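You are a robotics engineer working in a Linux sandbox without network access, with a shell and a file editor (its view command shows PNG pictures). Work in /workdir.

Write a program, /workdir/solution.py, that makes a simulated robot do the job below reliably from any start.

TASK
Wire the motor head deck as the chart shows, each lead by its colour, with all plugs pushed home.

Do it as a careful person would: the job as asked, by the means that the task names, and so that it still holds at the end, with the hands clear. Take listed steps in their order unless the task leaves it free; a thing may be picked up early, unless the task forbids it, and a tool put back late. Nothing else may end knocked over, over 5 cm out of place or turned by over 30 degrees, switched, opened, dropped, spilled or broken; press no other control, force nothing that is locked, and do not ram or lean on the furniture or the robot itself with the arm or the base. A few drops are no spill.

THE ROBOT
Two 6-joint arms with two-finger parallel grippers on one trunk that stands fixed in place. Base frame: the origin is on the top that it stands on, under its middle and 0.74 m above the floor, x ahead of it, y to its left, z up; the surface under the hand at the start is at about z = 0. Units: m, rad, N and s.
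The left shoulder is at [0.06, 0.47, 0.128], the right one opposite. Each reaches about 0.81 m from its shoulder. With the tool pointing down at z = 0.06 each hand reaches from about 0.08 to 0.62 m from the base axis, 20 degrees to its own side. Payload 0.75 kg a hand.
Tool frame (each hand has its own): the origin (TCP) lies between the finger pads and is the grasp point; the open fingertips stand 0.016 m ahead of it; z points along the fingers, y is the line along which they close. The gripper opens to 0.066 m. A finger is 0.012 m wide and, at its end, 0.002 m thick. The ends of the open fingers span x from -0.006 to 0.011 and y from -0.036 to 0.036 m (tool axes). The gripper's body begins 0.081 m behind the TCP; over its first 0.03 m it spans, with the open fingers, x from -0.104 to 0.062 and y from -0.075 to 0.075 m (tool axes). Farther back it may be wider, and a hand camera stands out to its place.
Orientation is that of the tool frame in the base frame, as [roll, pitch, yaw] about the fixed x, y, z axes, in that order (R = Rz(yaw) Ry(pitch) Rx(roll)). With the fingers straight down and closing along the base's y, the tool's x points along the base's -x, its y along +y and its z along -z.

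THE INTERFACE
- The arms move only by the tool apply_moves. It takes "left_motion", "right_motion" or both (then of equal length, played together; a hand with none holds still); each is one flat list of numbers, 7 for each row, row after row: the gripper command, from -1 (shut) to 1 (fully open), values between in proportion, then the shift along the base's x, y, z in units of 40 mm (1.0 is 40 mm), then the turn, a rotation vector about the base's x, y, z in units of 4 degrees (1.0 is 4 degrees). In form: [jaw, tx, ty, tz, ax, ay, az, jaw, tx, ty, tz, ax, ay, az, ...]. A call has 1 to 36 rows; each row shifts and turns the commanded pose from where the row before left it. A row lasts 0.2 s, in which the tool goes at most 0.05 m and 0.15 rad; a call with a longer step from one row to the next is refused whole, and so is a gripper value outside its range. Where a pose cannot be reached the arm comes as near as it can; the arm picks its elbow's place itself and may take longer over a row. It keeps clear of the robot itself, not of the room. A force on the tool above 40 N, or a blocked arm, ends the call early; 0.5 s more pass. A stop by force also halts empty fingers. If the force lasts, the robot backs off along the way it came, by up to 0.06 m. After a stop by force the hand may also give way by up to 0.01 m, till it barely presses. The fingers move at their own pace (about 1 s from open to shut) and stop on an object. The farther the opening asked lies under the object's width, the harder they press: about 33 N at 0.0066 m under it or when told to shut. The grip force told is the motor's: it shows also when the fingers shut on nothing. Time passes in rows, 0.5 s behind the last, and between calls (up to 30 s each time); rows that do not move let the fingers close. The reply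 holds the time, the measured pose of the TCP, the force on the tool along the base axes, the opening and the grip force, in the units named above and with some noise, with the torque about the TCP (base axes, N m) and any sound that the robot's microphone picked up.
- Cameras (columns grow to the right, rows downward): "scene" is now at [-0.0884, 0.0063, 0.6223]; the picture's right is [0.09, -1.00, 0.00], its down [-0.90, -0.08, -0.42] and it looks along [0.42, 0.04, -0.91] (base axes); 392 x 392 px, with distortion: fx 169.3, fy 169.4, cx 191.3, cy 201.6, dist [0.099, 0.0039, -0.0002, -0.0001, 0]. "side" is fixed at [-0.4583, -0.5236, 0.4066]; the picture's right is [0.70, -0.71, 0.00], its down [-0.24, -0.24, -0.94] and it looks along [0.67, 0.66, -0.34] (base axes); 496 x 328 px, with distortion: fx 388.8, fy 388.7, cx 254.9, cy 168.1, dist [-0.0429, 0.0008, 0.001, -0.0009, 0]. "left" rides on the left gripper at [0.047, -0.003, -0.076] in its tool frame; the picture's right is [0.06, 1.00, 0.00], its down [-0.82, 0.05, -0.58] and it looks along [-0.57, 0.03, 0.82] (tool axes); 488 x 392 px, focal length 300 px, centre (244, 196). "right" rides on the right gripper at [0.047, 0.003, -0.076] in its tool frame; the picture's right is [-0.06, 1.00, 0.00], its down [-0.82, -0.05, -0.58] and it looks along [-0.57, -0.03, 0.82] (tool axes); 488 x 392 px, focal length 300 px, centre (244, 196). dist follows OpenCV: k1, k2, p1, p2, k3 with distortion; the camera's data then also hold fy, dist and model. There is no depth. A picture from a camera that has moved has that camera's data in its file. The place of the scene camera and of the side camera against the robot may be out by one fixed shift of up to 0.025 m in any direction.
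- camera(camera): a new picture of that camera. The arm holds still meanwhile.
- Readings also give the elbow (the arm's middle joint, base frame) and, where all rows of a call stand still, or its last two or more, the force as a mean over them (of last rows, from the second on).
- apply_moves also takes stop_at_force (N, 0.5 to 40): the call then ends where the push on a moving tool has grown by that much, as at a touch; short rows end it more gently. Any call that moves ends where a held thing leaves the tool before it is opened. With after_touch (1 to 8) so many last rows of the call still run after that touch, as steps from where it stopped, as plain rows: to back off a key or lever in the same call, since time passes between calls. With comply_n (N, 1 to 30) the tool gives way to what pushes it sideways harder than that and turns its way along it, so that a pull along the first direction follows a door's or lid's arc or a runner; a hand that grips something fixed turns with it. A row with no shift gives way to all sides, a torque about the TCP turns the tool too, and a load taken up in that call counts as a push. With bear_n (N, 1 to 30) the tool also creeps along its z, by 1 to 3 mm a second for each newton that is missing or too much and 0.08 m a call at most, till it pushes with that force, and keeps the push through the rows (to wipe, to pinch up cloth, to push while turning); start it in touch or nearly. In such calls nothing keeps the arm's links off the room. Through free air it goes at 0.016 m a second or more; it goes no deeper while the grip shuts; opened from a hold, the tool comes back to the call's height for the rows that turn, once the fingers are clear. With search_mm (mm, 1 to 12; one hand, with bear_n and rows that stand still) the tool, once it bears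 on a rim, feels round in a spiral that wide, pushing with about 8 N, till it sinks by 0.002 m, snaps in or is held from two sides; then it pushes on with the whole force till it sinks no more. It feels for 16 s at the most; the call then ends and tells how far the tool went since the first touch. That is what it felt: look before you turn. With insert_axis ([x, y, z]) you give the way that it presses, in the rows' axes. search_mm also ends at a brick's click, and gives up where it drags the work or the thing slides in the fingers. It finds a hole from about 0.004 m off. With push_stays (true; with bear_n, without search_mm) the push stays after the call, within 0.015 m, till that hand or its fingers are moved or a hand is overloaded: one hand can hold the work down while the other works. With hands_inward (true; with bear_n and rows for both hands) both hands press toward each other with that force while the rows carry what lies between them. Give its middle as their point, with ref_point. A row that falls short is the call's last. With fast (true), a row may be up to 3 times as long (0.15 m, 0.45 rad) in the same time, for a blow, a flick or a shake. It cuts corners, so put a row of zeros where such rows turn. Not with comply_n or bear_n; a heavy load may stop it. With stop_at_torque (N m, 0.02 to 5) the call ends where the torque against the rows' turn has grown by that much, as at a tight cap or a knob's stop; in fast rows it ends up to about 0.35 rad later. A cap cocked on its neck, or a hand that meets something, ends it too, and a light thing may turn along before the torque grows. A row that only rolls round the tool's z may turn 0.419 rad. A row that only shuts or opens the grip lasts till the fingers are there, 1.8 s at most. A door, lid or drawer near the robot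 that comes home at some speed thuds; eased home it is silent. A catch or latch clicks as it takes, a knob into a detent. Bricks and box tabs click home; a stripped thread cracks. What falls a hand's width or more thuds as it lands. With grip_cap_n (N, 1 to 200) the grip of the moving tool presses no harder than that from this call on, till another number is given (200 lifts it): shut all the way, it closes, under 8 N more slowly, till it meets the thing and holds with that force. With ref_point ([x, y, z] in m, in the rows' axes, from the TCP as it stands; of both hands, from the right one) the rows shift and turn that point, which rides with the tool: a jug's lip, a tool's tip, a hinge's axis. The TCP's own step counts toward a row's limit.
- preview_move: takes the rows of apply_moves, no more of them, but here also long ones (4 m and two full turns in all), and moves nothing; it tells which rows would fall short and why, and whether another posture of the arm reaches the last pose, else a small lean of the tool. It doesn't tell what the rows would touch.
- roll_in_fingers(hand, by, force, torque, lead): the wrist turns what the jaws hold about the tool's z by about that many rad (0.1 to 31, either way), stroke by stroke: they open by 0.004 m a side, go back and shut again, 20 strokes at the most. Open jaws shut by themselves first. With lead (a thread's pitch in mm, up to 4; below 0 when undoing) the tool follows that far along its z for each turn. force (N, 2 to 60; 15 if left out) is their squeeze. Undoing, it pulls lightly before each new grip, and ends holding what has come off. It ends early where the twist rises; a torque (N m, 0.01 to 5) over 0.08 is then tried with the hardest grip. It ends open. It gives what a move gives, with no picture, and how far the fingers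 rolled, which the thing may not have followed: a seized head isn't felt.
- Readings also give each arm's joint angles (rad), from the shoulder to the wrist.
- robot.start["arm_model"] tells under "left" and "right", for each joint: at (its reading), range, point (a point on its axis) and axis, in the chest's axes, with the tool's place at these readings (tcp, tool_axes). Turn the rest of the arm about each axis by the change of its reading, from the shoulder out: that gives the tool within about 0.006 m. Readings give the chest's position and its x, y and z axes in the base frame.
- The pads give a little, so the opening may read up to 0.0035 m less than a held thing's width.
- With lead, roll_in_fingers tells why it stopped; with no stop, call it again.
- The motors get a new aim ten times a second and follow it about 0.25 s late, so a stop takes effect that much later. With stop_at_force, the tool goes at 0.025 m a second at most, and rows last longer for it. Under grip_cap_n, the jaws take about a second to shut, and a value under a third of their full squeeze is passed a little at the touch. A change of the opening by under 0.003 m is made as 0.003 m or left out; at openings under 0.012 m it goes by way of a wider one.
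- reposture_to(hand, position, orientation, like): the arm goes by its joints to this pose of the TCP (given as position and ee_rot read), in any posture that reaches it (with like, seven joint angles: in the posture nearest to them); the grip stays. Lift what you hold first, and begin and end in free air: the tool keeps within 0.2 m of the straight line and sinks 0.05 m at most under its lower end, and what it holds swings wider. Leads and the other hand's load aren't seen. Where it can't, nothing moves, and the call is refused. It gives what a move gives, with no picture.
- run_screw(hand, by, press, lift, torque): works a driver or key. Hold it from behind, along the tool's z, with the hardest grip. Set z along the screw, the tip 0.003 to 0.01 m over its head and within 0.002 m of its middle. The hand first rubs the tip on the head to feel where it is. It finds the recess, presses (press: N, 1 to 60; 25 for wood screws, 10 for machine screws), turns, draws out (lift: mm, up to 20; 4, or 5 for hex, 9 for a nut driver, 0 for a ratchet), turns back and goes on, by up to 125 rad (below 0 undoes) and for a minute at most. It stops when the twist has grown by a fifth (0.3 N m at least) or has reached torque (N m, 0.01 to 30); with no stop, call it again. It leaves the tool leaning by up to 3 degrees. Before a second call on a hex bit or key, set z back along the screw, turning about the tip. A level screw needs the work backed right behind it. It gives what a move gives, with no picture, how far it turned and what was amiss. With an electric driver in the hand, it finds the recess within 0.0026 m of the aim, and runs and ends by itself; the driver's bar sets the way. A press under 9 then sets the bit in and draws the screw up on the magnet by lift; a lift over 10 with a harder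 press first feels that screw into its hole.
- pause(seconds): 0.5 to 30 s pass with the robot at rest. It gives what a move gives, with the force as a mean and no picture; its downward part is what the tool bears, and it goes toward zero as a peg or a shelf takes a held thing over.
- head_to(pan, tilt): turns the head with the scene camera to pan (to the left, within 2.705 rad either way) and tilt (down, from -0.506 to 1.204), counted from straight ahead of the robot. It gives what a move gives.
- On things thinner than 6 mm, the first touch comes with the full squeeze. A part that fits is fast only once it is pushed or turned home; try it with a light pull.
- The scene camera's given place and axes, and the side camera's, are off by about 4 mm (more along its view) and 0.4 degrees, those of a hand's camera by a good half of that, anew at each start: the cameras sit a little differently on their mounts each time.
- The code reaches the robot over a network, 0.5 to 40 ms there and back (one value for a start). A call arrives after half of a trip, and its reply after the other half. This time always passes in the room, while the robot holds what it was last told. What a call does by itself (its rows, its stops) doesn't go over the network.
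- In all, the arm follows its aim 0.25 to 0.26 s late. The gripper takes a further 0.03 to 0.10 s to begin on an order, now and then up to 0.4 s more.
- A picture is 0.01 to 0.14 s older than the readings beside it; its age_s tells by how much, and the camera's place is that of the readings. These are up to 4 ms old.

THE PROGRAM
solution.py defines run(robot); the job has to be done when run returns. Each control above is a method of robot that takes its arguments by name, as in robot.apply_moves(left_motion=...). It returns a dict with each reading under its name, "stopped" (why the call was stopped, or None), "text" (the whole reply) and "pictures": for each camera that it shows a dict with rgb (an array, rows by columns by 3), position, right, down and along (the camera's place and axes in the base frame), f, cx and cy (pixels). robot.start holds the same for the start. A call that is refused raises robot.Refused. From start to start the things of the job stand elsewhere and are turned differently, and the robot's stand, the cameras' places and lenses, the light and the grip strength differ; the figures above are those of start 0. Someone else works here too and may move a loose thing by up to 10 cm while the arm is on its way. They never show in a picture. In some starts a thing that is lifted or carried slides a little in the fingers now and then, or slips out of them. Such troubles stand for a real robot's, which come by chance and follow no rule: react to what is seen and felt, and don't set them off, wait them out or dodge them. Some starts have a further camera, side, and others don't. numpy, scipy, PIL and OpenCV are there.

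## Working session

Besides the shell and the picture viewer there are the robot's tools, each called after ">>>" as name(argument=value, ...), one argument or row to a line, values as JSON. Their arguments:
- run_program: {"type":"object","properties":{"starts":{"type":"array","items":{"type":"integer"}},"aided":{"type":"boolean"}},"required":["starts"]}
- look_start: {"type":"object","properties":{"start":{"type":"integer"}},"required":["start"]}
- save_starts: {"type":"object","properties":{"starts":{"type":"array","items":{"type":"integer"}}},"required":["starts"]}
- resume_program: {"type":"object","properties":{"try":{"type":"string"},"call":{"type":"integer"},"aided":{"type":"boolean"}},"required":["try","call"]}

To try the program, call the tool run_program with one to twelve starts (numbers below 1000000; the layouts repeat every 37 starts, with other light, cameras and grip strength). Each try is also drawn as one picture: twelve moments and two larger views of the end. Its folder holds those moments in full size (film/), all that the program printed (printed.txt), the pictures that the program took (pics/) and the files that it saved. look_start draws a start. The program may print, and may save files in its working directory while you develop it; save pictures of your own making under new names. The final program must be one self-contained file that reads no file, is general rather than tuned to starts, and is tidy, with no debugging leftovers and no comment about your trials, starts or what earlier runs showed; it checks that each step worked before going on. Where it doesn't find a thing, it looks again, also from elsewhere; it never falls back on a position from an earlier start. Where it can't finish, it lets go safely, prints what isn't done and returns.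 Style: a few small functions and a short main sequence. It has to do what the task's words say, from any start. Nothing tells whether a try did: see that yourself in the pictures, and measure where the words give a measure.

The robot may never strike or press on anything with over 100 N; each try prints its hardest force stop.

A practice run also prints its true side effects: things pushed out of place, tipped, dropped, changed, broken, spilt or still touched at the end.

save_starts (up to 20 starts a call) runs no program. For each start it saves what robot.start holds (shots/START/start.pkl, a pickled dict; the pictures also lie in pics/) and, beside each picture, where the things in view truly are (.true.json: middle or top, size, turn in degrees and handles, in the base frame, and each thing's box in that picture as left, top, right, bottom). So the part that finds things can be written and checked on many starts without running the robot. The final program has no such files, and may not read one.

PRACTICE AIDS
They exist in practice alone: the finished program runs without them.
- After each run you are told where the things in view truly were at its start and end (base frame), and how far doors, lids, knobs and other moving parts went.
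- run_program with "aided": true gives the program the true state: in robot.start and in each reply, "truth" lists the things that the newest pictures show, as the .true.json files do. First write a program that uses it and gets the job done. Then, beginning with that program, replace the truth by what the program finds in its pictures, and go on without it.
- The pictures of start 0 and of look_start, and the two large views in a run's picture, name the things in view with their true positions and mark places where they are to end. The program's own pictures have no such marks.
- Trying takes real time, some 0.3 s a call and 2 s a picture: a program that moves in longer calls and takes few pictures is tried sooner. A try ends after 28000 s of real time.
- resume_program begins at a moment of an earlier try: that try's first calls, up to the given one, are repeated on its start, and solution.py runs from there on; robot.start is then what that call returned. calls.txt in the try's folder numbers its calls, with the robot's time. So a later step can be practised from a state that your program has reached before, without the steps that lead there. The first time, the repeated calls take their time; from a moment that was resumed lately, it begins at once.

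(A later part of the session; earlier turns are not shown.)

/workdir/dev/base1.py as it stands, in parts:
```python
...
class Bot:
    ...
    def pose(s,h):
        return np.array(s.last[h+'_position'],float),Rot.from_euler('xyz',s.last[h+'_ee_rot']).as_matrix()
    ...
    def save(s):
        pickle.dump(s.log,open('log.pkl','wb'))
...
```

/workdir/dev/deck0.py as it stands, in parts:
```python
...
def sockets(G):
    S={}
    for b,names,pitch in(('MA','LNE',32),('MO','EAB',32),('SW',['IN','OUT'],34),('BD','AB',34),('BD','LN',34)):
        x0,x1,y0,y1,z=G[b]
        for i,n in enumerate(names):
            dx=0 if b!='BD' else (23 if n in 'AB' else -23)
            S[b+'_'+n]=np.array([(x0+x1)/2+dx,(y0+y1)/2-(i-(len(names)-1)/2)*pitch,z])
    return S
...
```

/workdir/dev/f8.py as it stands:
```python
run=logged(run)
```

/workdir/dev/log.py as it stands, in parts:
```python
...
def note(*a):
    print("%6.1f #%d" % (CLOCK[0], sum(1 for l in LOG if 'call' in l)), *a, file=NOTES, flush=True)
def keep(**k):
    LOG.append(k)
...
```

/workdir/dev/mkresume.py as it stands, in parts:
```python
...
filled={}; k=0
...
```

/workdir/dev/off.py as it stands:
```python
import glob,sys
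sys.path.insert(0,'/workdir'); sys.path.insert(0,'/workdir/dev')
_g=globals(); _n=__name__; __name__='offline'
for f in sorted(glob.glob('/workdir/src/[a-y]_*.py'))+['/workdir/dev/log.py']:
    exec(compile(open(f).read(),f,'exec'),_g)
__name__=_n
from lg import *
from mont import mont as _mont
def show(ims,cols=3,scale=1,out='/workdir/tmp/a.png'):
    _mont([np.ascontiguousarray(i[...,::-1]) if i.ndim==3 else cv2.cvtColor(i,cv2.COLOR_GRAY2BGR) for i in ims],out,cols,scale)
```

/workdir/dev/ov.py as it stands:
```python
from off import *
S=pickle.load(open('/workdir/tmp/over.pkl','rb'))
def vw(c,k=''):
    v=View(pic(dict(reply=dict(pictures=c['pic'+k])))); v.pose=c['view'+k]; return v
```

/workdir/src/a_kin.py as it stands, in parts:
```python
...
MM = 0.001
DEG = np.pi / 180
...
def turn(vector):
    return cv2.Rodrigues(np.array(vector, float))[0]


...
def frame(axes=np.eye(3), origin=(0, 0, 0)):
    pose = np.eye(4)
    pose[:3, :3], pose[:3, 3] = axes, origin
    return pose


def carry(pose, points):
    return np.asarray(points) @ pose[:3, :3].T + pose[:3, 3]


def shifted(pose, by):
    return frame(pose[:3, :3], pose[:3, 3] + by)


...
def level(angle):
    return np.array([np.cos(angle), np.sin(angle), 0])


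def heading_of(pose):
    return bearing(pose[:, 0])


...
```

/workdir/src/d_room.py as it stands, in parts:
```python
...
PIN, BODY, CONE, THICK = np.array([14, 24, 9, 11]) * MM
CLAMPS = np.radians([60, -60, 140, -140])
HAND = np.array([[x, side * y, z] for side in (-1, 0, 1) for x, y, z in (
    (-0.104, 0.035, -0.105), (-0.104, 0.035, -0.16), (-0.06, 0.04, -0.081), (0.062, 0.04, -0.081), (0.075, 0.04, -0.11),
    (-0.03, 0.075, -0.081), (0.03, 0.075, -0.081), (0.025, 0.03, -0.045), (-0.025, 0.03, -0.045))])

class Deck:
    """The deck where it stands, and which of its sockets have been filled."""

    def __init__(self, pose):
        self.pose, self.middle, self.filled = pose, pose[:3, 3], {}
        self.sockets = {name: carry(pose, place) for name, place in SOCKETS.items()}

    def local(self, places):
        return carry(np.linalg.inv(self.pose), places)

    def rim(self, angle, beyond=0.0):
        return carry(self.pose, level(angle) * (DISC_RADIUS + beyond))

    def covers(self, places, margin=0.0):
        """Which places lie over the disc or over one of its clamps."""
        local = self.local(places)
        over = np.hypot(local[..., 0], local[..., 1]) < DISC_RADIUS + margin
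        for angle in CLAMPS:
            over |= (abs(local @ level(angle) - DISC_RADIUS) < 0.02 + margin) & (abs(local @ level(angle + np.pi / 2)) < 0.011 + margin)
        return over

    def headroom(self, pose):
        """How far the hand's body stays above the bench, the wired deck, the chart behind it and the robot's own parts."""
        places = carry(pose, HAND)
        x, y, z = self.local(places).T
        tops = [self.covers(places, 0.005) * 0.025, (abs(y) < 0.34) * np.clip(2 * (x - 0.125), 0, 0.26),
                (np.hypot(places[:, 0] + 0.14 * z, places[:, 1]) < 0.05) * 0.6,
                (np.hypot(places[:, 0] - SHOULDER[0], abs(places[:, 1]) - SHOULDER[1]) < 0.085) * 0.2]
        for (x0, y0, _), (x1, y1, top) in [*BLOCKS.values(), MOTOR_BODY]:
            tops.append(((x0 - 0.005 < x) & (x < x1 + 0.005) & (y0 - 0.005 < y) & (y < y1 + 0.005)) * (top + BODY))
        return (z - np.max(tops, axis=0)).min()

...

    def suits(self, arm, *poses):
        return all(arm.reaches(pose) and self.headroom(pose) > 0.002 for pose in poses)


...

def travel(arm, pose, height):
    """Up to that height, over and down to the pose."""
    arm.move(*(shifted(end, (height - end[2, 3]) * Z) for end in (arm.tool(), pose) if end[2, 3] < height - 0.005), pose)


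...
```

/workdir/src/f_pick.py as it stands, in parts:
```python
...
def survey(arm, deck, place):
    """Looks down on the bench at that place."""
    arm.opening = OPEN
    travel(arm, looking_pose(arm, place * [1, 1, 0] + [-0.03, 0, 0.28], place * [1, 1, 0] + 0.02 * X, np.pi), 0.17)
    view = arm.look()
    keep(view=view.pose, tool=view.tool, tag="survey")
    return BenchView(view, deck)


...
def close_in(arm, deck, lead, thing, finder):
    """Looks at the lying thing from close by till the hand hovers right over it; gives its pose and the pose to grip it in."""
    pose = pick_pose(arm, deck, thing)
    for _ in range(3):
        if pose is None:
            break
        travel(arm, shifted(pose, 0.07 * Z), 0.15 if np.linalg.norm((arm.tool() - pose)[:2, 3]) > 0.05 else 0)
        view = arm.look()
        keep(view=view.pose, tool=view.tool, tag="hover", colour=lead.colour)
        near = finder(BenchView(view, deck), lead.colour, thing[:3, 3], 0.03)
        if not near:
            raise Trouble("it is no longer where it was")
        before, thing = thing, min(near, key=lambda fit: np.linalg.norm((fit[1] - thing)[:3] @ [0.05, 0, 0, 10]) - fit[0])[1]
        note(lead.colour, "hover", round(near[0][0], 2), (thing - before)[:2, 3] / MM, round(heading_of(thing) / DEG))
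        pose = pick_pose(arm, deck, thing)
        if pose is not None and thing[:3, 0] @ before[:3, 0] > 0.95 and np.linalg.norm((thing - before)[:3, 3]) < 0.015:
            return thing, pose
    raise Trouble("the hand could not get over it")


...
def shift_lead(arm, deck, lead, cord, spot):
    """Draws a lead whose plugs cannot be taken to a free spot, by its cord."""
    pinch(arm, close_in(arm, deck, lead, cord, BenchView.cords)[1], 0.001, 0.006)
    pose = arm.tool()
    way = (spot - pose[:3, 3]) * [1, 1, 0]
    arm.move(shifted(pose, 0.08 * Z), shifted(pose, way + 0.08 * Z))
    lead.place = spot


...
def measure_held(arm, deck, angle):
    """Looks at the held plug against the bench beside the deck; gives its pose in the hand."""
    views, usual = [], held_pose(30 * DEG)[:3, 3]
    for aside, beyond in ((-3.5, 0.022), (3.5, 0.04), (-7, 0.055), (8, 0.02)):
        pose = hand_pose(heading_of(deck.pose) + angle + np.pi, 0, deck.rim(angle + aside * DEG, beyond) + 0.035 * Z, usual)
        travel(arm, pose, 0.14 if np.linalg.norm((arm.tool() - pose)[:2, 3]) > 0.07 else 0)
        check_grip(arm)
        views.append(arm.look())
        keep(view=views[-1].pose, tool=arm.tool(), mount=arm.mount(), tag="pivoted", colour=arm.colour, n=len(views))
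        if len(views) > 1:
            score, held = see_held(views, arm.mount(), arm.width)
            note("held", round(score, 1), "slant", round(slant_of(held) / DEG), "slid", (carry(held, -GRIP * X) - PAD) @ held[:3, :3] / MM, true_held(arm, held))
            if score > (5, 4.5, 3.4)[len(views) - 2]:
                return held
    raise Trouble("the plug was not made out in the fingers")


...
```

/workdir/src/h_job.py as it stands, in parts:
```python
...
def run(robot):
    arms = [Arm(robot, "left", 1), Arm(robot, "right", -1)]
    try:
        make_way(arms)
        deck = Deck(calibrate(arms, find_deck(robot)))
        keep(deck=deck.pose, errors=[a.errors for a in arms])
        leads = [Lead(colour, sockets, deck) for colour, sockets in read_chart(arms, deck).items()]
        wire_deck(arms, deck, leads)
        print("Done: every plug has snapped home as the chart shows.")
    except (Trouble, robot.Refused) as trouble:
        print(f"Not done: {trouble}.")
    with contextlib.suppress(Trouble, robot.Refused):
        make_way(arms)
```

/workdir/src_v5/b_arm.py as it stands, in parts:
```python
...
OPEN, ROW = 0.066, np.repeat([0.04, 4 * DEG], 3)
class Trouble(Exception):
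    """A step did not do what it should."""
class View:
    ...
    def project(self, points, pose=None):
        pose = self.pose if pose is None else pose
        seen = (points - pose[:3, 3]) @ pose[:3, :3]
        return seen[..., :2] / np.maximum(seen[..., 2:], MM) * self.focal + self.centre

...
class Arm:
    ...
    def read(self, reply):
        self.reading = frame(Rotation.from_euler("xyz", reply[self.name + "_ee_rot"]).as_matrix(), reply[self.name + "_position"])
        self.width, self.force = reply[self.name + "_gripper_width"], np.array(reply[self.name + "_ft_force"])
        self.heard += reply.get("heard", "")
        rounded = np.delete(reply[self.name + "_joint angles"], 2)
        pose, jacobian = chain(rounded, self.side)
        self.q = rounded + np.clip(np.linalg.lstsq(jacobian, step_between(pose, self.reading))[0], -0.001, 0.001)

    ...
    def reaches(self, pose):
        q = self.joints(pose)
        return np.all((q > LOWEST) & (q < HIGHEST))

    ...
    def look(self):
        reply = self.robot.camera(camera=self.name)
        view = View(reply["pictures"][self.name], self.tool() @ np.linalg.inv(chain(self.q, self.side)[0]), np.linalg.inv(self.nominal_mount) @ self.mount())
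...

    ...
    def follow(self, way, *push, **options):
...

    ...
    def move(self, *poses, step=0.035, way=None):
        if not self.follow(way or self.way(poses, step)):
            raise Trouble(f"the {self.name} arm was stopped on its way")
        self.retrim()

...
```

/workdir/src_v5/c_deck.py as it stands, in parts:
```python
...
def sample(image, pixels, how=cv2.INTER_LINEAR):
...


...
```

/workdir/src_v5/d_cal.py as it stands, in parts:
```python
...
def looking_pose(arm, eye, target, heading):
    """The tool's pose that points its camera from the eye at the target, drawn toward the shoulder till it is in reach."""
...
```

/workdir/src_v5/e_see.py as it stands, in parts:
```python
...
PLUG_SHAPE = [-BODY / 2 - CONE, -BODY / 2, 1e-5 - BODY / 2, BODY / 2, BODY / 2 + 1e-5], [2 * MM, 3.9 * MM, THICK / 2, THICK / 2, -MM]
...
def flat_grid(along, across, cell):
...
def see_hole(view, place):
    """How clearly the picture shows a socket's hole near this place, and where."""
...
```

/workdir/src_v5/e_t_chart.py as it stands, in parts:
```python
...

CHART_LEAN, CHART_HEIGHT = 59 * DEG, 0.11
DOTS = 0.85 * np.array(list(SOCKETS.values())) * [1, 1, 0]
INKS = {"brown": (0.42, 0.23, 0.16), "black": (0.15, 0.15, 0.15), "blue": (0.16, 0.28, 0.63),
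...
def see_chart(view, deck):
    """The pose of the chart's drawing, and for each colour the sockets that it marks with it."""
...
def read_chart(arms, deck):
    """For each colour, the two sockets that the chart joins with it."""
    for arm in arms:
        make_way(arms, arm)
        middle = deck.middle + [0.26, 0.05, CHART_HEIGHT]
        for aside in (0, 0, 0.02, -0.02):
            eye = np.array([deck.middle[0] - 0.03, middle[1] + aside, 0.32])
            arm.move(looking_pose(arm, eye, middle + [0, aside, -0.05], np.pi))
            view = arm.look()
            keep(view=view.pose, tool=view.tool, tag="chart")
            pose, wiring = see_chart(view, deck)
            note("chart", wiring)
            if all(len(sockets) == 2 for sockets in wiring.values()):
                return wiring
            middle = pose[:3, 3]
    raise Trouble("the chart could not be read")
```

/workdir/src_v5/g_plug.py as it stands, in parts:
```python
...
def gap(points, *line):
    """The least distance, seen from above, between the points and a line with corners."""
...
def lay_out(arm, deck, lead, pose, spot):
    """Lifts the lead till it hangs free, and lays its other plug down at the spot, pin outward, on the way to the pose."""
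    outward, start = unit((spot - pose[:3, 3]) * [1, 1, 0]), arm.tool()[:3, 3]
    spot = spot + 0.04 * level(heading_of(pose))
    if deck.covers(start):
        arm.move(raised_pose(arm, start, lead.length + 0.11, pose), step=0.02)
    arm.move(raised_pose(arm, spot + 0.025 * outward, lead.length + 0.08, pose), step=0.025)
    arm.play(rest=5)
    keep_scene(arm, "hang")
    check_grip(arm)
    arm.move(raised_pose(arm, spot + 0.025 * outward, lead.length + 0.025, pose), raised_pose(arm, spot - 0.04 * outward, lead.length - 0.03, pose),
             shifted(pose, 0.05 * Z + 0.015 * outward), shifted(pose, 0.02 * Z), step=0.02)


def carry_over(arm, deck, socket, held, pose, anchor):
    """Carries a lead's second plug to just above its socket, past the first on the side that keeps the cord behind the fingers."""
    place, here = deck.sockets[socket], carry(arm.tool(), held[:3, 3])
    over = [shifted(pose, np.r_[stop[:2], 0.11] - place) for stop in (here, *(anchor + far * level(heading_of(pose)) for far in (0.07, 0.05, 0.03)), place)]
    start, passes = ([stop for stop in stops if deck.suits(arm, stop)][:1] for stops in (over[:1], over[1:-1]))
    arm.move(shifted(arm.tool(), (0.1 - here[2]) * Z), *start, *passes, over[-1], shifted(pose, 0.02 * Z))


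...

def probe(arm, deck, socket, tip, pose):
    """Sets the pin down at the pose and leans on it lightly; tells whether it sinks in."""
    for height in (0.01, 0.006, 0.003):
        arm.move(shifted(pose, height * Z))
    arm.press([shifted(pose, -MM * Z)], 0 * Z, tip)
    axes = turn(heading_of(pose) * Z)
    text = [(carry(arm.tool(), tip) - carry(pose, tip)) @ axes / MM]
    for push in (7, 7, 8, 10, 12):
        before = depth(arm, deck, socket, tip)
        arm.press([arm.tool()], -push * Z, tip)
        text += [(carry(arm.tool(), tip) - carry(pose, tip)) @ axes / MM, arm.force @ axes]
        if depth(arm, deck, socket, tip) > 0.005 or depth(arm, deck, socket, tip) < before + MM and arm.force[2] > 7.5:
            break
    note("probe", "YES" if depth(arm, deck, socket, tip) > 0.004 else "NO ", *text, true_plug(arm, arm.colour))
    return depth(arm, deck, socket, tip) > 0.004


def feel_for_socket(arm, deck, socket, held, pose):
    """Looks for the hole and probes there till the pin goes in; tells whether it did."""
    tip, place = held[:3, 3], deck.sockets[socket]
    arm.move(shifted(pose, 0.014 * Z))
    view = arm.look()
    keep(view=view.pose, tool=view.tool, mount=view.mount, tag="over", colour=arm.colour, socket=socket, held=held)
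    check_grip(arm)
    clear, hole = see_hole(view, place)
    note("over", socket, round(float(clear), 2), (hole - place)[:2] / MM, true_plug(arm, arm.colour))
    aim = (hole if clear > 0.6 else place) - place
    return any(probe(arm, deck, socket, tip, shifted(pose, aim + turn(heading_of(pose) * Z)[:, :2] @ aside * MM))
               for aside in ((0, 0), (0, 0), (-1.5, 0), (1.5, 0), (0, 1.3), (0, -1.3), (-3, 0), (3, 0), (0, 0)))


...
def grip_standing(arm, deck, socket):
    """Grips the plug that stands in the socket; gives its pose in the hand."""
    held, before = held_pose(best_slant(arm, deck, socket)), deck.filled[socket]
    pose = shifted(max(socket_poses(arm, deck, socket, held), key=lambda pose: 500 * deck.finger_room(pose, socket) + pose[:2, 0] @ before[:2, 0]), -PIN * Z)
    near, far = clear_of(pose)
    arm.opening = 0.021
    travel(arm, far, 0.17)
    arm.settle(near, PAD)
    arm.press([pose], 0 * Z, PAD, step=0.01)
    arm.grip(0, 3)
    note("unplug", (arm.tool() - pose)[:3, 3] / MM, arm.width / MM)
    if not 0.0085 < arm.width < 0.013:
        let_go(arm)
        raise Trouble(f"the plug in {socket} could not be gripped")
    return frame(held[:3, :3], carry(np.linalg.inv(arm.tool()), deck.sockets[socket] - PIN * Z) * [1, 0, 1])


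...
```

View /workdir/tmp/a.png

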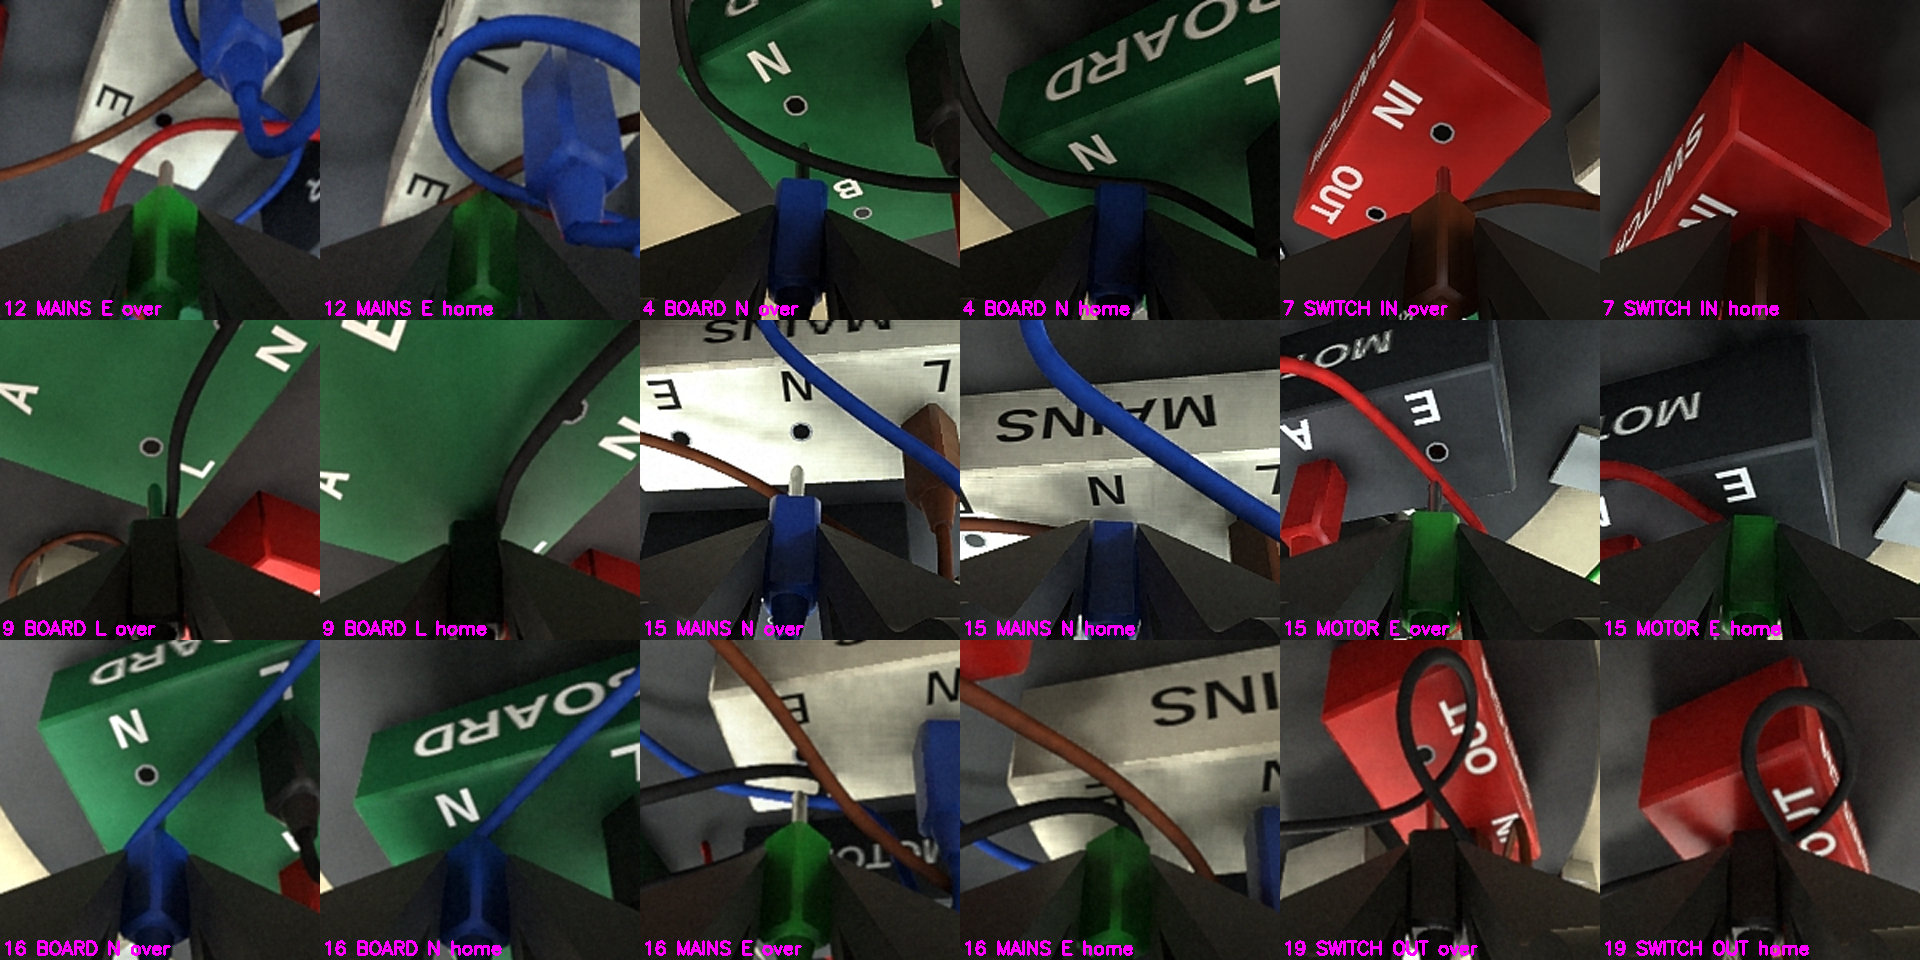

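```bash
cd /workdir/dev; cat > t72.py <<'E'
from ov import *
ims=[]
for k in map(int,sys.argv[1:]):
    c=S[k]; place=Deck(c['deck']).sockets[c['socket']]
    for key,tool in (('',c['tool']),('2',c['tool2'])):
        v=vw(c,key); im=(255*(v.rgb/255.)**0.7).astype('u1')
        im=cv2.resize(im[40:250,169:319],None,fx=2,fy=2,interpolation=cv2.INTER_CUBIC)
        for p,col in ((place,(255,255,0)),(carry(tool@c['held'],-PIN*X),(255,0,255))):
            x,y=((v.project(p)-[169,40]+0.5)*2).round().astype(int); cv2.drawMarker(im,(int(x),int(y)),col,0,8,1)
        cv2.putText(im,'%d %s z%s'%(k,c['socket'],c['z']),(2,im.shape[0]-6),0,0.6,(255,0,255),2); ims.append(im)
show(ims,6,1)
E
python3 t72.py 0 1 2 3 4 5 6 7 8
```

```text
(no output)
```

View /workdir/tmp/a.png

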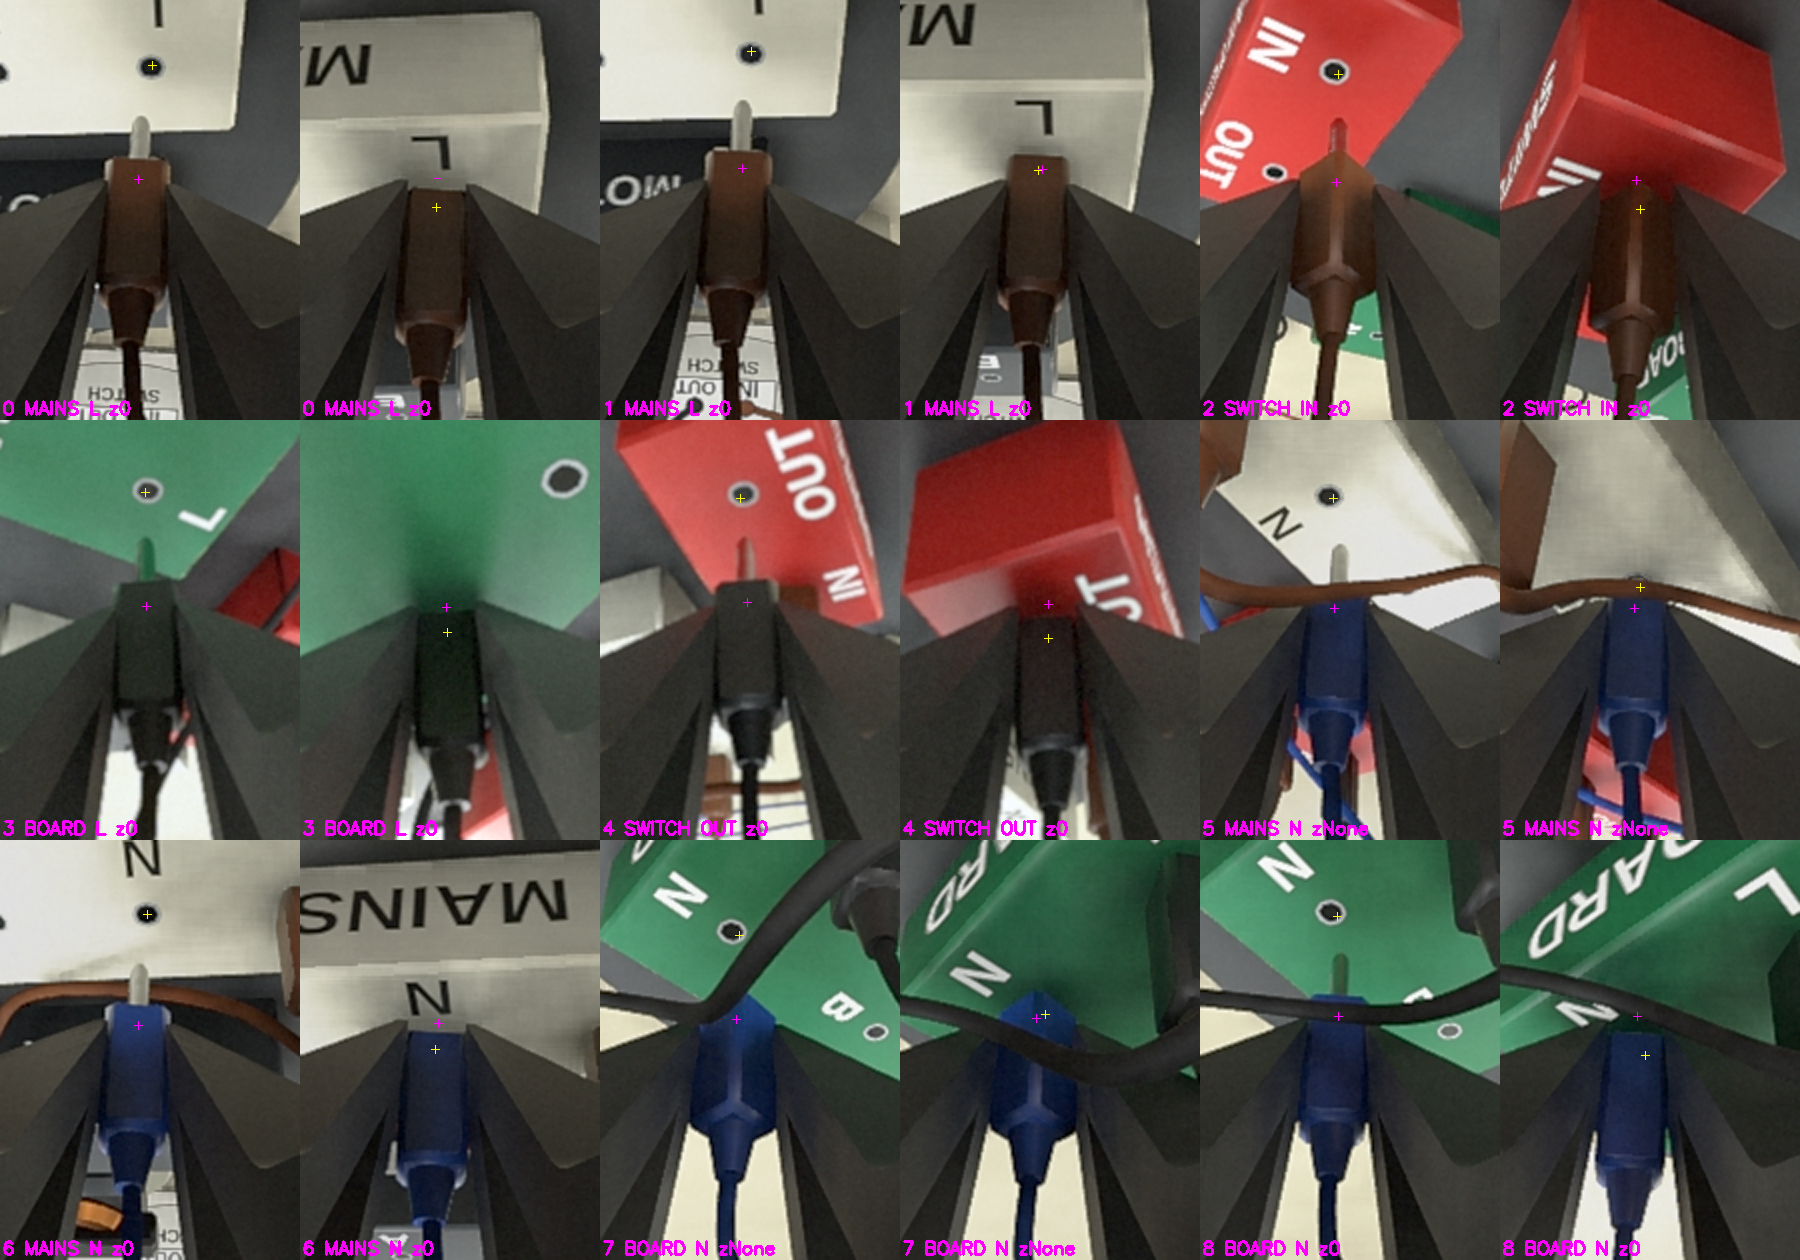

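```bash
cd /workdir/dev; cat > t73.py <<'E'
from ov import *
def slide(a,b,mount,held):
    x,y,_=np.moveaxis(flat_grid(0.009,0.006,0.25*MM),2,0); x=x-0.040
    half=np.interp(x+PIN+BODY/2,*PLUG_SHAPE)
    inside=(abs(y)<half-0.3*MM)
    pts=np.dstack([x,y,np.sqrt(np.maximum(half**2-y**2,0))*0.8])
    def face(v,s,side=0):
        light=np.log(v.rgb.astype('f4').sum(2)+30); light=cv2.GaussianBlur(light,(0,0),0.8)
        e=cv2.Sobel(light,-1,0,1)
        return [np.tanh(sample(e,v.project(carry(held,pts+[-d,q,0]),mount))[inside]/0.5) for d in s for q in side]
    A=face(a,[0],[0])[0]; ss=np.arange(-1,8,0.2)*MM; qs=np.array([-0.6,-0.3,0,0.3,0.6])*MM
    sc=np.array([np.corrcoef(A,B)[0,1] for B in face(b,ss,qs)]).reshape(len(ss),-1).max(1)
    return ss[sc.argmax()],sc.max()
R=[]
for k,c in enumerate(S):
    if not c['home']: continue
    a,b=vw(c),vw(c,'2'); place=Deck(c['deck']).sockets[c['socket']]
    s,q=slide(a,b,c['mount'],c['held'])
    root=carry(c['tool2']@c['held'],-(PIN+s)*X)
    clear,hole=see_hole(a,place); ax=turn(heading_of(c['tool2'])*Z)
    d=(root-place)@ax/MM; h=(hole-place)@ax/MM*(clear>0.6)
    R.append((k,-9 if c['z'] is None else c['z'],s/MM,q,*d,*h[:2],c['run'][:3]=='029',int(c['run'].split('start')[1]),c['tool2'][1,3]>0))
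R=np.array(R); np.save('/workdir/tmp/gap.npy',R)
for z in (0,1,2,-9):
    r=R[R[:,1]==z]; print('z',z,len(r),'gap',r[:,6].mean().round(2),r[:,6].std().round(2),np.percentile(r[:,6],[0,5,50,95,100]))
r=R[R[:,1]==0]; A=np.c_[np.ones(len(r)),r[:,2],r[:,4],r[:,7]]; w=np.linalg.lstsq(A,r[:,6])[0]; print(w,(r[:,6]-A@w).std())
print(np.percentile(R[:,3],[0,2,5,25,50]))
print(R[(R[:,1]>0)|(R[:,6]>1.2)|(R[:,3]<0.6)][:,:9])
E
python3 t73.py
```

```text
z 0 137 gap -0.1 1.31 [-8.59 -1.24  0.08  1.14  2.12]
z 1 6 gap 0.57 0.54 [-0.18 -0.06  0.39  1.37  1.49]
z 2 9 gap -0.09 2.83 [-7.94 -4.75  0.99  1.58  1.83]
z -9 41 gap 0.17 1.01 [-2.73 -1.35  0.08  1.8   1.92]
[-0.22  0.1  -0.08 -0.27] 1.2461793114787139
[0.15 0.38 0.47 0.62 0.71]
[[  8.     0.     7.8    0.54   2.08   1.67   0.67   0.76   1.24]
 [  9.     0.     5.     0.59   1.66  -1.02  -0.16  -0.     0.  ]
 [ 10.     1.     7.8    0.58  -0.48  -0.98   0.31   0.96  -1.43]
 [ 15.     0.     0.4    0.52  -0.57  -1.33  -0.3   -0.31  -0.25]
 [ 17.     0.     0.4    0.57  -0.76   0.67   0.39   0.47  -1.07]
 [ 23.     0.     4.4    0.65   3.13  -0.2    1.26  -0.22   0.39]
 [ 24.     0.     0.4    0.57  -0.84   0.13   0.33  -0.98   0.2 ]
 [ 27.    -9.     0.4    0.82  -1.4   -0.21   1.92  -0.    -0.  ]
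 [ 28.    -9.     0.2    0.81   2.13   0.43   1.25  -0.28   0.35]
 [ 29.     0.     0.2    0.53   0.51   0.21   0.08  -0.99  -0.11]
 [ 32.     0.     0.8    0.55   1.22  -0.88  -0.12   0.38  -0.5 ]
 [ 33.     0.     0.8    0.57   1.96   0.13   0.     1.32   0.52]
 [ 36.     1.    -0.     0.65   1.94   1.4    1.02   1.83   1.75]
 [ 42.     2.     2.     0.58   0.77   0.3    1.07   0.7    0.16]
 [ 50.     1.    -0.     0.73   2.31   0.62   1.49   2.    -0.04]
 [ 51.     2.     1.8    0.52   0.79   0.97   1.15   1.44  -0.08]
 [ 52.     0.     0.2    0.58   1.16   0.38  -0.4    1.34   0.06]
 [ 70.     2.    -1.     0.15   1.25   0.68  -7.94  -0.35   0.2 ]
 [ 71.     0.    -1.     0.25   2.33   0.34  -8.59   0.13  -0.15]
 [ 75.    -9.     7.8    0.63   1.83  -0.21   1.47  -0.28  -0.06]
 [ 77.    -9.     2.6    0.78  -3.07  -0.47   1.61  -0.    -0.  ]
 [ 82.     0.    -0.2    0.23   2.64   0.13  -5.44   0.89  -0.09]
 [ 83.     0.     6.4    0.56  -1.12  -0.03   0.69  -1.2    0.02]
 [ 84.     0.     7.2    0.6    0.06  -0.48   0.15   0.34  -0.21]
 [ 85.     0.     6.6    0.57   3.11  -0.95   0.55   2.05  -0.19]
 [ 87.     0.     7.2    0.46  -1.02  -0.35   0.33  -0.94  -0.53]
 [ 88.     0.     1.2    0.37  -2.57  -0.81  -0.81  -1.78   0.17]
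 [ 90.     0.     6.2    0.47   1.79   0.4   -0.2    1.97   0.53]
 [ 94.     1.     0.2    0.69  -1.13  -0.62   0.33  -0.68  -1.23]
 [ 97.     2.     0.2    0.41  -0.38   2.27   1.83  -0.03  -0.45]
 [102.     0.    -0.     0.45   0.18   1.29   0.46   1.75   0.7 ]
 [103.     1.     3.8    0.73  -2.17   1.14  -0.18   0.     0.  ]
 [111.    -9.     0.8    0.81  -0.44   0.64   1.54  -0.     0.  ]
 [113.     1.     7.8    0.5    0.08  -0.17   0.44   1.97   0.33]
 [123.    -9.    -0.     0.4    0.63  -0.01  -1.     0.    -0.  ]
 [138.     0.     0.2    0.5   -0.42   0.69   1.74   0.08   1.4 ]
 [139.     2.     6.8    0.58  -0.25   0.05   0.99  -0.59  -0.09]
 [140.     0.     0.6    0.59   0.58   0.96   0.18   0.54   1.03]
 [141.     0.    -0.     0.49   1.04   0.12   0.08   0.     0.  ]
 [142.     0.     0.2    0.58   0.33  -0.83  -1.05   1.33  -1.09]
 [143.     2.     0.4    0.54  -0.61   0.28   0.75  -1.25   0.65]
 [144.     0.     5.6    0.59  -0.87   0.1   -0.32  -0.25   0.12]
 [147.     0.     1.4    0.56   1.52   0.21   0.26   0.2   -0.03]
 [152.     0.     0.2    0.83   0.74   1.76   2.12   0.88   2.52]
 [154.     0.    -0.     0.8   -1.96  -0.55   1.23  -2.02   0.4 ]
 [156.     2.     2.     0.74  -0.33   0.62   0.04   1.42   0.76]
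 [158.     2.     1.8    0.66  -3.51  -0.58   1.21  -0.    -0.  ]
 [160.    -9.     0.2    0.86  -2.02   1.47   1.74  -1.08   2.15]
 [169.    -9.     6.6    0.68   1.13  -0.92   1.8   -0.13  -1.45]
 [171.    -9.     0.2    0.59   1.33   1.87  -0.32   0.     0.  ]
 [176.     0.     0.4    0.47  -0.41  -1.56   0.48   0.93  -1.53]
 [177.     0.     1.     0.59   0.38  -0.88   0.27  -0.25   0.13]
 [181.     0.     1.     0.39   3.87   0.81  -8.53   2.16  -0.  ]
 [185.    -9.     7.8    0.42   1.31   0.02   0.08  -0.05   0.44]
 [189.     0.     0.2    0.69   0.61   1.08   1.34  -0.64  -0.32]
 [190.     2.    -0.     0.64   0.53   2.02   0.12   1.46   1.21]
 [193.     0.     0.2    0.59  -0.08   1.57   0.89  -0.7    1.39]
 [198.    -9.    -0.     0.79  -1.35   1.01   1.92  -1.13   0.89]
 [204.     0.     0.2    0.54   0.27  -0.05  -0.22   0.44  -0.1 ]
 [205.     0.     0.4    0.56  -0.2    0.16  -0.74   0.89   0.5 ]
 [208.     0.    -0.     0.56   0.05  -0.5   -0.5    0.52  -0.23]
 [209.     0.     0.6    0.49  -2.8   -0.47  -1.28   0.45  -0.02]]
```

```bash
cd /workdir; python3 - <<'E'
import re
def sub(f,a,b,n=1):
    s=open(f).read(); assert s.count(a)>=1,(f,a); 
    if n: assert s.count(a)==n,(f,a,s.count(a))
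    open(f,'w').write(s.replace(a,b))
sub('src/b_arm.py','''        if not self.follow(way or self.way(poses, step)):
            raise Trouble(f"the {self.name} arm was stopped on its way")
''','''        """Goes through free air; if something stops the arm, it backs off along its way."""
        way = way or self.way(poses, step)
        if not self.follow(way):
            passed = way[:np.linalg.norm(way - self.q, axis=1).argmin() + 1]
            self.follow([self.q, *passed[::-1][:3]])
            raise Trouble(f"the {self.name} arm was stopped on its way")
''')
f='src/d_room.py'
sub(f,'''CLAMPS = np.radians([60, -60, 140, -140])
''','''CLAMPS = np.radians([60, -60, 140, -140])
# The chart's lean, the height of its drawing's middle, and the card's corners in the drawing's axes.
CHART_LEAN, CHART_HEIGHT, CARD = 59 * DEG, 0.11, np.array([[-0.128, -0.27], [0.19, 0.135]])
''')
sub(f,'''    """The deck where it stands, and which of its sockets have been filled."""

    def __init__(self, pose):
        self.pose, self.middle, self.filled = pose, pose[:3, 3], {}
''','''    """The deck where it stands, the chart behind it, and which of its sockets have been filled."""

    def __init__(self, pose):
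        self.pose, self.middle, self.chart, self.filled = pose, pose[:3, 3], None, {}
''')
sub(f,'''the wired deck, the chart behind it and the robot's own parts."""''','''the wired deck and the robot's own parts."""''')
sub(f,'''        tops = [self.covers(places, 0.005) * 0.025, (abs(y) < 0.34) * np.clip(2 * (x - 0.125), 0, 0.26),
                (np.hypot''','''        tops = [self.covers(places, 0.005) * 0.025, (np.hypot''')
sub(f,'''    def suits(self, arm, *poses):
        return all(arm.reaches(pose) and self.headroom(pose) > 0.002 for pose in poses)
''','''    def clears_chart(self, pose, margin=0.02):
        """Whether the hand's body stays in front of the chart, over it or beside it."""
        places = carry(pose, HAND)
        _, along, before = carry(np.linalg.inv(self.chart), places).T
        beside = (along < CARD[0, 1] - 2 * margin) | (along > CARD[1, 1] + 2 * margin)
        return np.all((before > margin) | beside | (places[:, 2] > carry(self.chart, CARD[1, 0] * X)[2] + 2 * margin))

    def suits(self, arm, *poses):
        return all(arm.reaches(pose) and self.headroom(pose) > 0.002 and self.clears_chart(pose) for pose in poses)
''')
sub(f,'''def travel(arm, pose, height):
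    """Up to that height, over and down to the pose."""
    arm.move(*(shifted(end, (height - end[2, 3]) * Z) for end in (arm.tool(), pose) if end[2, 3] < height - 0.005), pose)
''','''def travel(arm, deck, pose, height):
    """Up to that height, over and down to the pose; round the front of the chart if that stands in the way."""
    up, over = (shifted(end, max(height - end[2, 3], 0) * Z) for end in (arm.tool(), pose))
    ways = []
    for farthest in (1, 0.35, 0.3, 0.25, 0.2, 0.15):
        stops = [arm.tool(), up, *(shifted(end, min(farthest - end[0, 3], 0) * X) for end in (up, over)), over, pose]
        way = arm.way([stop for last, stop in zip(stops, stops[1:-1]) if abs(stop - last).max() > 0.005] + [pose], 0.035)
        ways.append((sum(not deck.clears_chart(arm.tool(q)) for q in way), way))
        if not ways[-1][0]:
            break
    note("detour", [n for n, _ in ways]) if ways[0][0] else None
    arm.move(way=min(ways, key=lambda way: way[0])[1])
''')
f='src/e_t_chart.py'
sub(f,'''CHART_LEAN, CHART_HEIGHT = 59 * DEG, 0.11
''','')
sub(f,'''    """For each colour, the two sockets that the chart joins with it."""''','''    """Notes where the chart stands; gives, for each colour, the two sockets that it joins."""''')
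sub(f,'''            pose, wiring = see_chart(view, deck)''','''            deck.chart, wiring = see_chart(view, deck)''')
sub(f,'''            middle = pose[:3, 3]''','''            middle = deck.chart[:3, 3]''')
f='src/f_pick.py'
sub(f,'''    """Looks down on the bench at that place."""
    arm.opening = OPEN
    travel(arm, looking_pose(arm, place * [1, 1, 0] + [-0.03, 0, 0.28], place * [1, 1, 0] + 0.02 * X, np.pi), 0.17)
''','''    """Looks down on the bench at that place, from as far back as keeps the hand off the chart."""
    poses = (looking_pose(arm, place * [1, 1, 0] + [-back, 0, 0.28], place * [1, 1, 0] + 0.02 * X, np.pi) for back in np.arange(0.03, 0.5, 0.02))
    arm.opening = OPEN
    travel(arm, deck, next(pose for pose in poses if deck.clears_chart(pose, 0.035)), 0.17)
''')
sub(f,'travel(arm, shifted(','travel(arm, deck, shifted(',2)
sub(f,'travel(arm, pose,','travel(arm, deck, pose,')
sub(f,'''    pose = arm.tool()
    way = (spot - pose[:3, 3]) * [1, 1, 0]
    arm.move(shifted(pose, 0.08 * Z), shifted(pose, way + 0.08 * Z))
''','''    travel(arm, deck, frame(arm.tool()[:3, :3], spot + 0.095 * Z), 0.095)
''')
f='src/g_plug.py'
sub(f,'travel(arm, far,','travel(arm, deck, far,')
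sub(f,'travel(arm, pose,','travel(arm, deck, pose,')
sub(f,'shifted(pose, 0.05 * Z + 0.015 * outward), shifted(pose, 0.02 * Z), step=0.02)','shifted(pose, 0.06 * Z + 0.015 * outward), step=0.02)')
sub(f,'over[-1], shifted(pose, 0.02 * Z))','over[-1])')
sub(f,'''def probe(arm''','''def sweep(arm, pose, *heights):
    """Lowers the plug over the socket to each height in turn, and leads it round there to push cords out from under it."""
    circle = [0 * X, *(0.013 * level(angle) for angle in np.linspace(0, 2.4 * np.pi, 13) + heading_of(pose)), 0 * X]
    arm.move(*(shifted(pose, height * Z + aside) for height in heights for aside in circle))


def probe(arm''')
sub(f,'''    arm.move(shifted(pose, 0.014 * Z))
''','''    sweep(arm, pose, 0.045, 0.034, 0.024)
    arm.move(shifted(pose, 0.014 * Z))
''')
sub(f,'''    aim = (hole if clear > 0.6 else place) - place
''','''    aim = (hole if clear > 0.6 else place) - place
    sweep(arm, shifted(pose, aim), 0.014, 0.005)
''')
sub(f,'(0.01, 0.006, 0.003)','(0.009, 0.006, 0.003)')
f='src/h_job.py'
sub(f,'travel(arm, looking_pose','travel(arm, deck, looking_pose')
sub(f,'''        print("Done: every''','''        last_look(arms, deck)  # dev
        print("Done: every''')
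E
cat >> dev/log.py <<'E'
def last_look(arms, deck):
    arm = arms[1]; middle = deck.chart[:3, 3]
    arm.move(looking_pose(arm, np.array([deck.middle[0] - 0.03, middle[1], 0.32]), middle + [0, 0, -0.05], np.pi))
    view = arm.look(); keep(view=view.pose, tool=view.tool, tag="chart", end=True)
    print("chart moved", ((see_chart(view, deck)[0] - deck.chart)[:3, 3] / MM).round())
E
grep -n "travel(" src/*.py; ./build.sh dev/log.py dev/f8.py; cat dev/mkresume.py dev/x3.py
```

```text
src/d_room.py:67:def travel(arm, deck, pose, height):
src/f_pick.py:18:    travel(arm, deck, next(pose for pose in poses if deck.clears_chart(pose, 0.035)), 0.17)
src/f_pick.py:72:        travel(arm, deck, shifted(pose, 0.07 * Z), 0.15 if np.linalg.norm((arm.tool() - pose)[:2, 3]) > 0.05 else 0)
src/f_pick.py:113:    travel(arm, deck, frame(arm.tool()[:3, :3], spot + 0.095 * Z), 0.095)
src/f_pick.py:153:    travel(arm, deck, shifted(start, 0.025 * Z - 0.005 * inward), 0.08)
src/f_pick.py:166:        travel(arm, deck, pose, 0.14 if np.linalg.norm((arm.tool() - pose)[:2, 3]) > 0.07 else 0)
src/g_plug.py:141:    travel(arm, deck, far, 0.17)
src/g_plug.py:199:        travel(arm, deck, pose, 0.14 if deck.covers(arm.tool()[:3, 3]) else 0.08)
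src/h_job.py:58:        travel(arm, deck, looking_pose(arm, deck.middle + [-back, 0.03 * arm.side, 0.28], deck.middle + [-0.03, 0, 0.04], np.pi), 0.2)
# mkresume.py run call -> dev/state.py with the calibration and the filled sockets at that call
from off import *
import re
run,n=sys.argv[1],int(sys.argv[2]); L=load(run); c=[l for l in L if 'deck' in l][0]
filled={}; k=0
for l in L:
    k+='call' in l
    if k>n: break
    if l.get('tag')=='home': filled[l['socket']]=l['tool'].round(4).tolist()
open('/workdir/dev/state.py','w').write(f'''
def restore(robot):
    robot.start=dict(robot.start); P={{}}
    for h in ('left','right'):
        r=robot.camera(camera=h); P.update(r['pictures']); robot.start.update(r)
    robot.start['pictures']=P
    arms=[Arm(robot,'left',1),Arm(robot,'right',-1)]
    for a,e in zip(arms,{[e.tolist() for e in c['errors']]}): a.errors=np.array(e); a.command=a.lead(a.q); a.retrim()
    deck=Deck(np.array({c['deck'].tolist()})); deck.filled={{k:np.array(v) for k,v in {filled}.items()}}
    keep(deck=deck.pose,errors=[a.errors for a in arms])
    return arms,deck
WIRING={{'brown':('MAINS L','SWITCH IN'),'black':('SWITCH OUT','BOARD L'),'blue':('MAINS N','BOARD N'),'green':('MAINS E','MOTOR E'),'red':('BOARD A','MOTOR A'),'white':('BOARD B','MOTOR B')}}
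''')
print(list(filled))
def main(robot):
    arms,deck=restore(robot); arm,eye=arms; arm.colour='blue'
    robot.head_to(pan=-0.3,tilt=1.2)
    lead=Lead('blue',WIRING['blue'],deck); lead.place=deck.rim(100*DEG,0.08)
    eye.move(looking_pose(eye,deck.middle+[0.12,-0.3,0.2],deck.middle+[-0.03,0,0.08],100*DEG))
    def snap(tag):
        keep_view(eye,'eye',what=tag); robot.camera(camera='side' if 'side' in SIDEOK else 'scene'); keep(tag='eye2',view=np.eye(4),what=tag)
    try: robot.camera(camera='side'); SIDEOK=['side']
    except Exception: SIDEOK=[]
    lane=Lane(arm,deck,lead,'MAINS N')
    plug=find_loose(arm,deck,lead,[lane.bench],BenchView.plugs); snap('before')
    held=take(arm,deck,lead,plug); snap('taken')
    held=stand_up(arm,deck,'BOARD N',held,lane.angles); snap('stood')
    socket='BOARD N'; place=deck.sockets[socket]
    pose,via=plan_route(arm,deck,socket,held,deck.sockets['MAINS N'],[])
    height=0.11
    arm.move(shifted(arm.tool(), (height - 0.01 - carry(arm.tool(), held[:3, 3])[2]) * Z)); snap('up')
    arm.move(shifted(pose, np.r_[via[:2], height] - place)); snap('via')
    arm.move(shifted(pose, np.r_[place[:2], height] - place)); snap('above')
    arm.move(shifted(pose,0.014*Z)); snap('over'); keep_view(arm,'eye',what='own'); keep_view(arm,'eye2',what='own')
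    poses=socket_poses(arm,deck,socket,held); note([round(np.degrees(heading_of(p) - bearing(arm.shoulder - place) + np.pi) % 360 - 180) for p in poses])
    for p in (poses[-1],poses[0]):
        arm.move(shifted(p,0.03*Z),shifted(p,0.014*Z)); snap('turned'); keep_view(arm,'eye',what='own'); keep_view(arm,'eye2',what='own')
run=logged(main)
```

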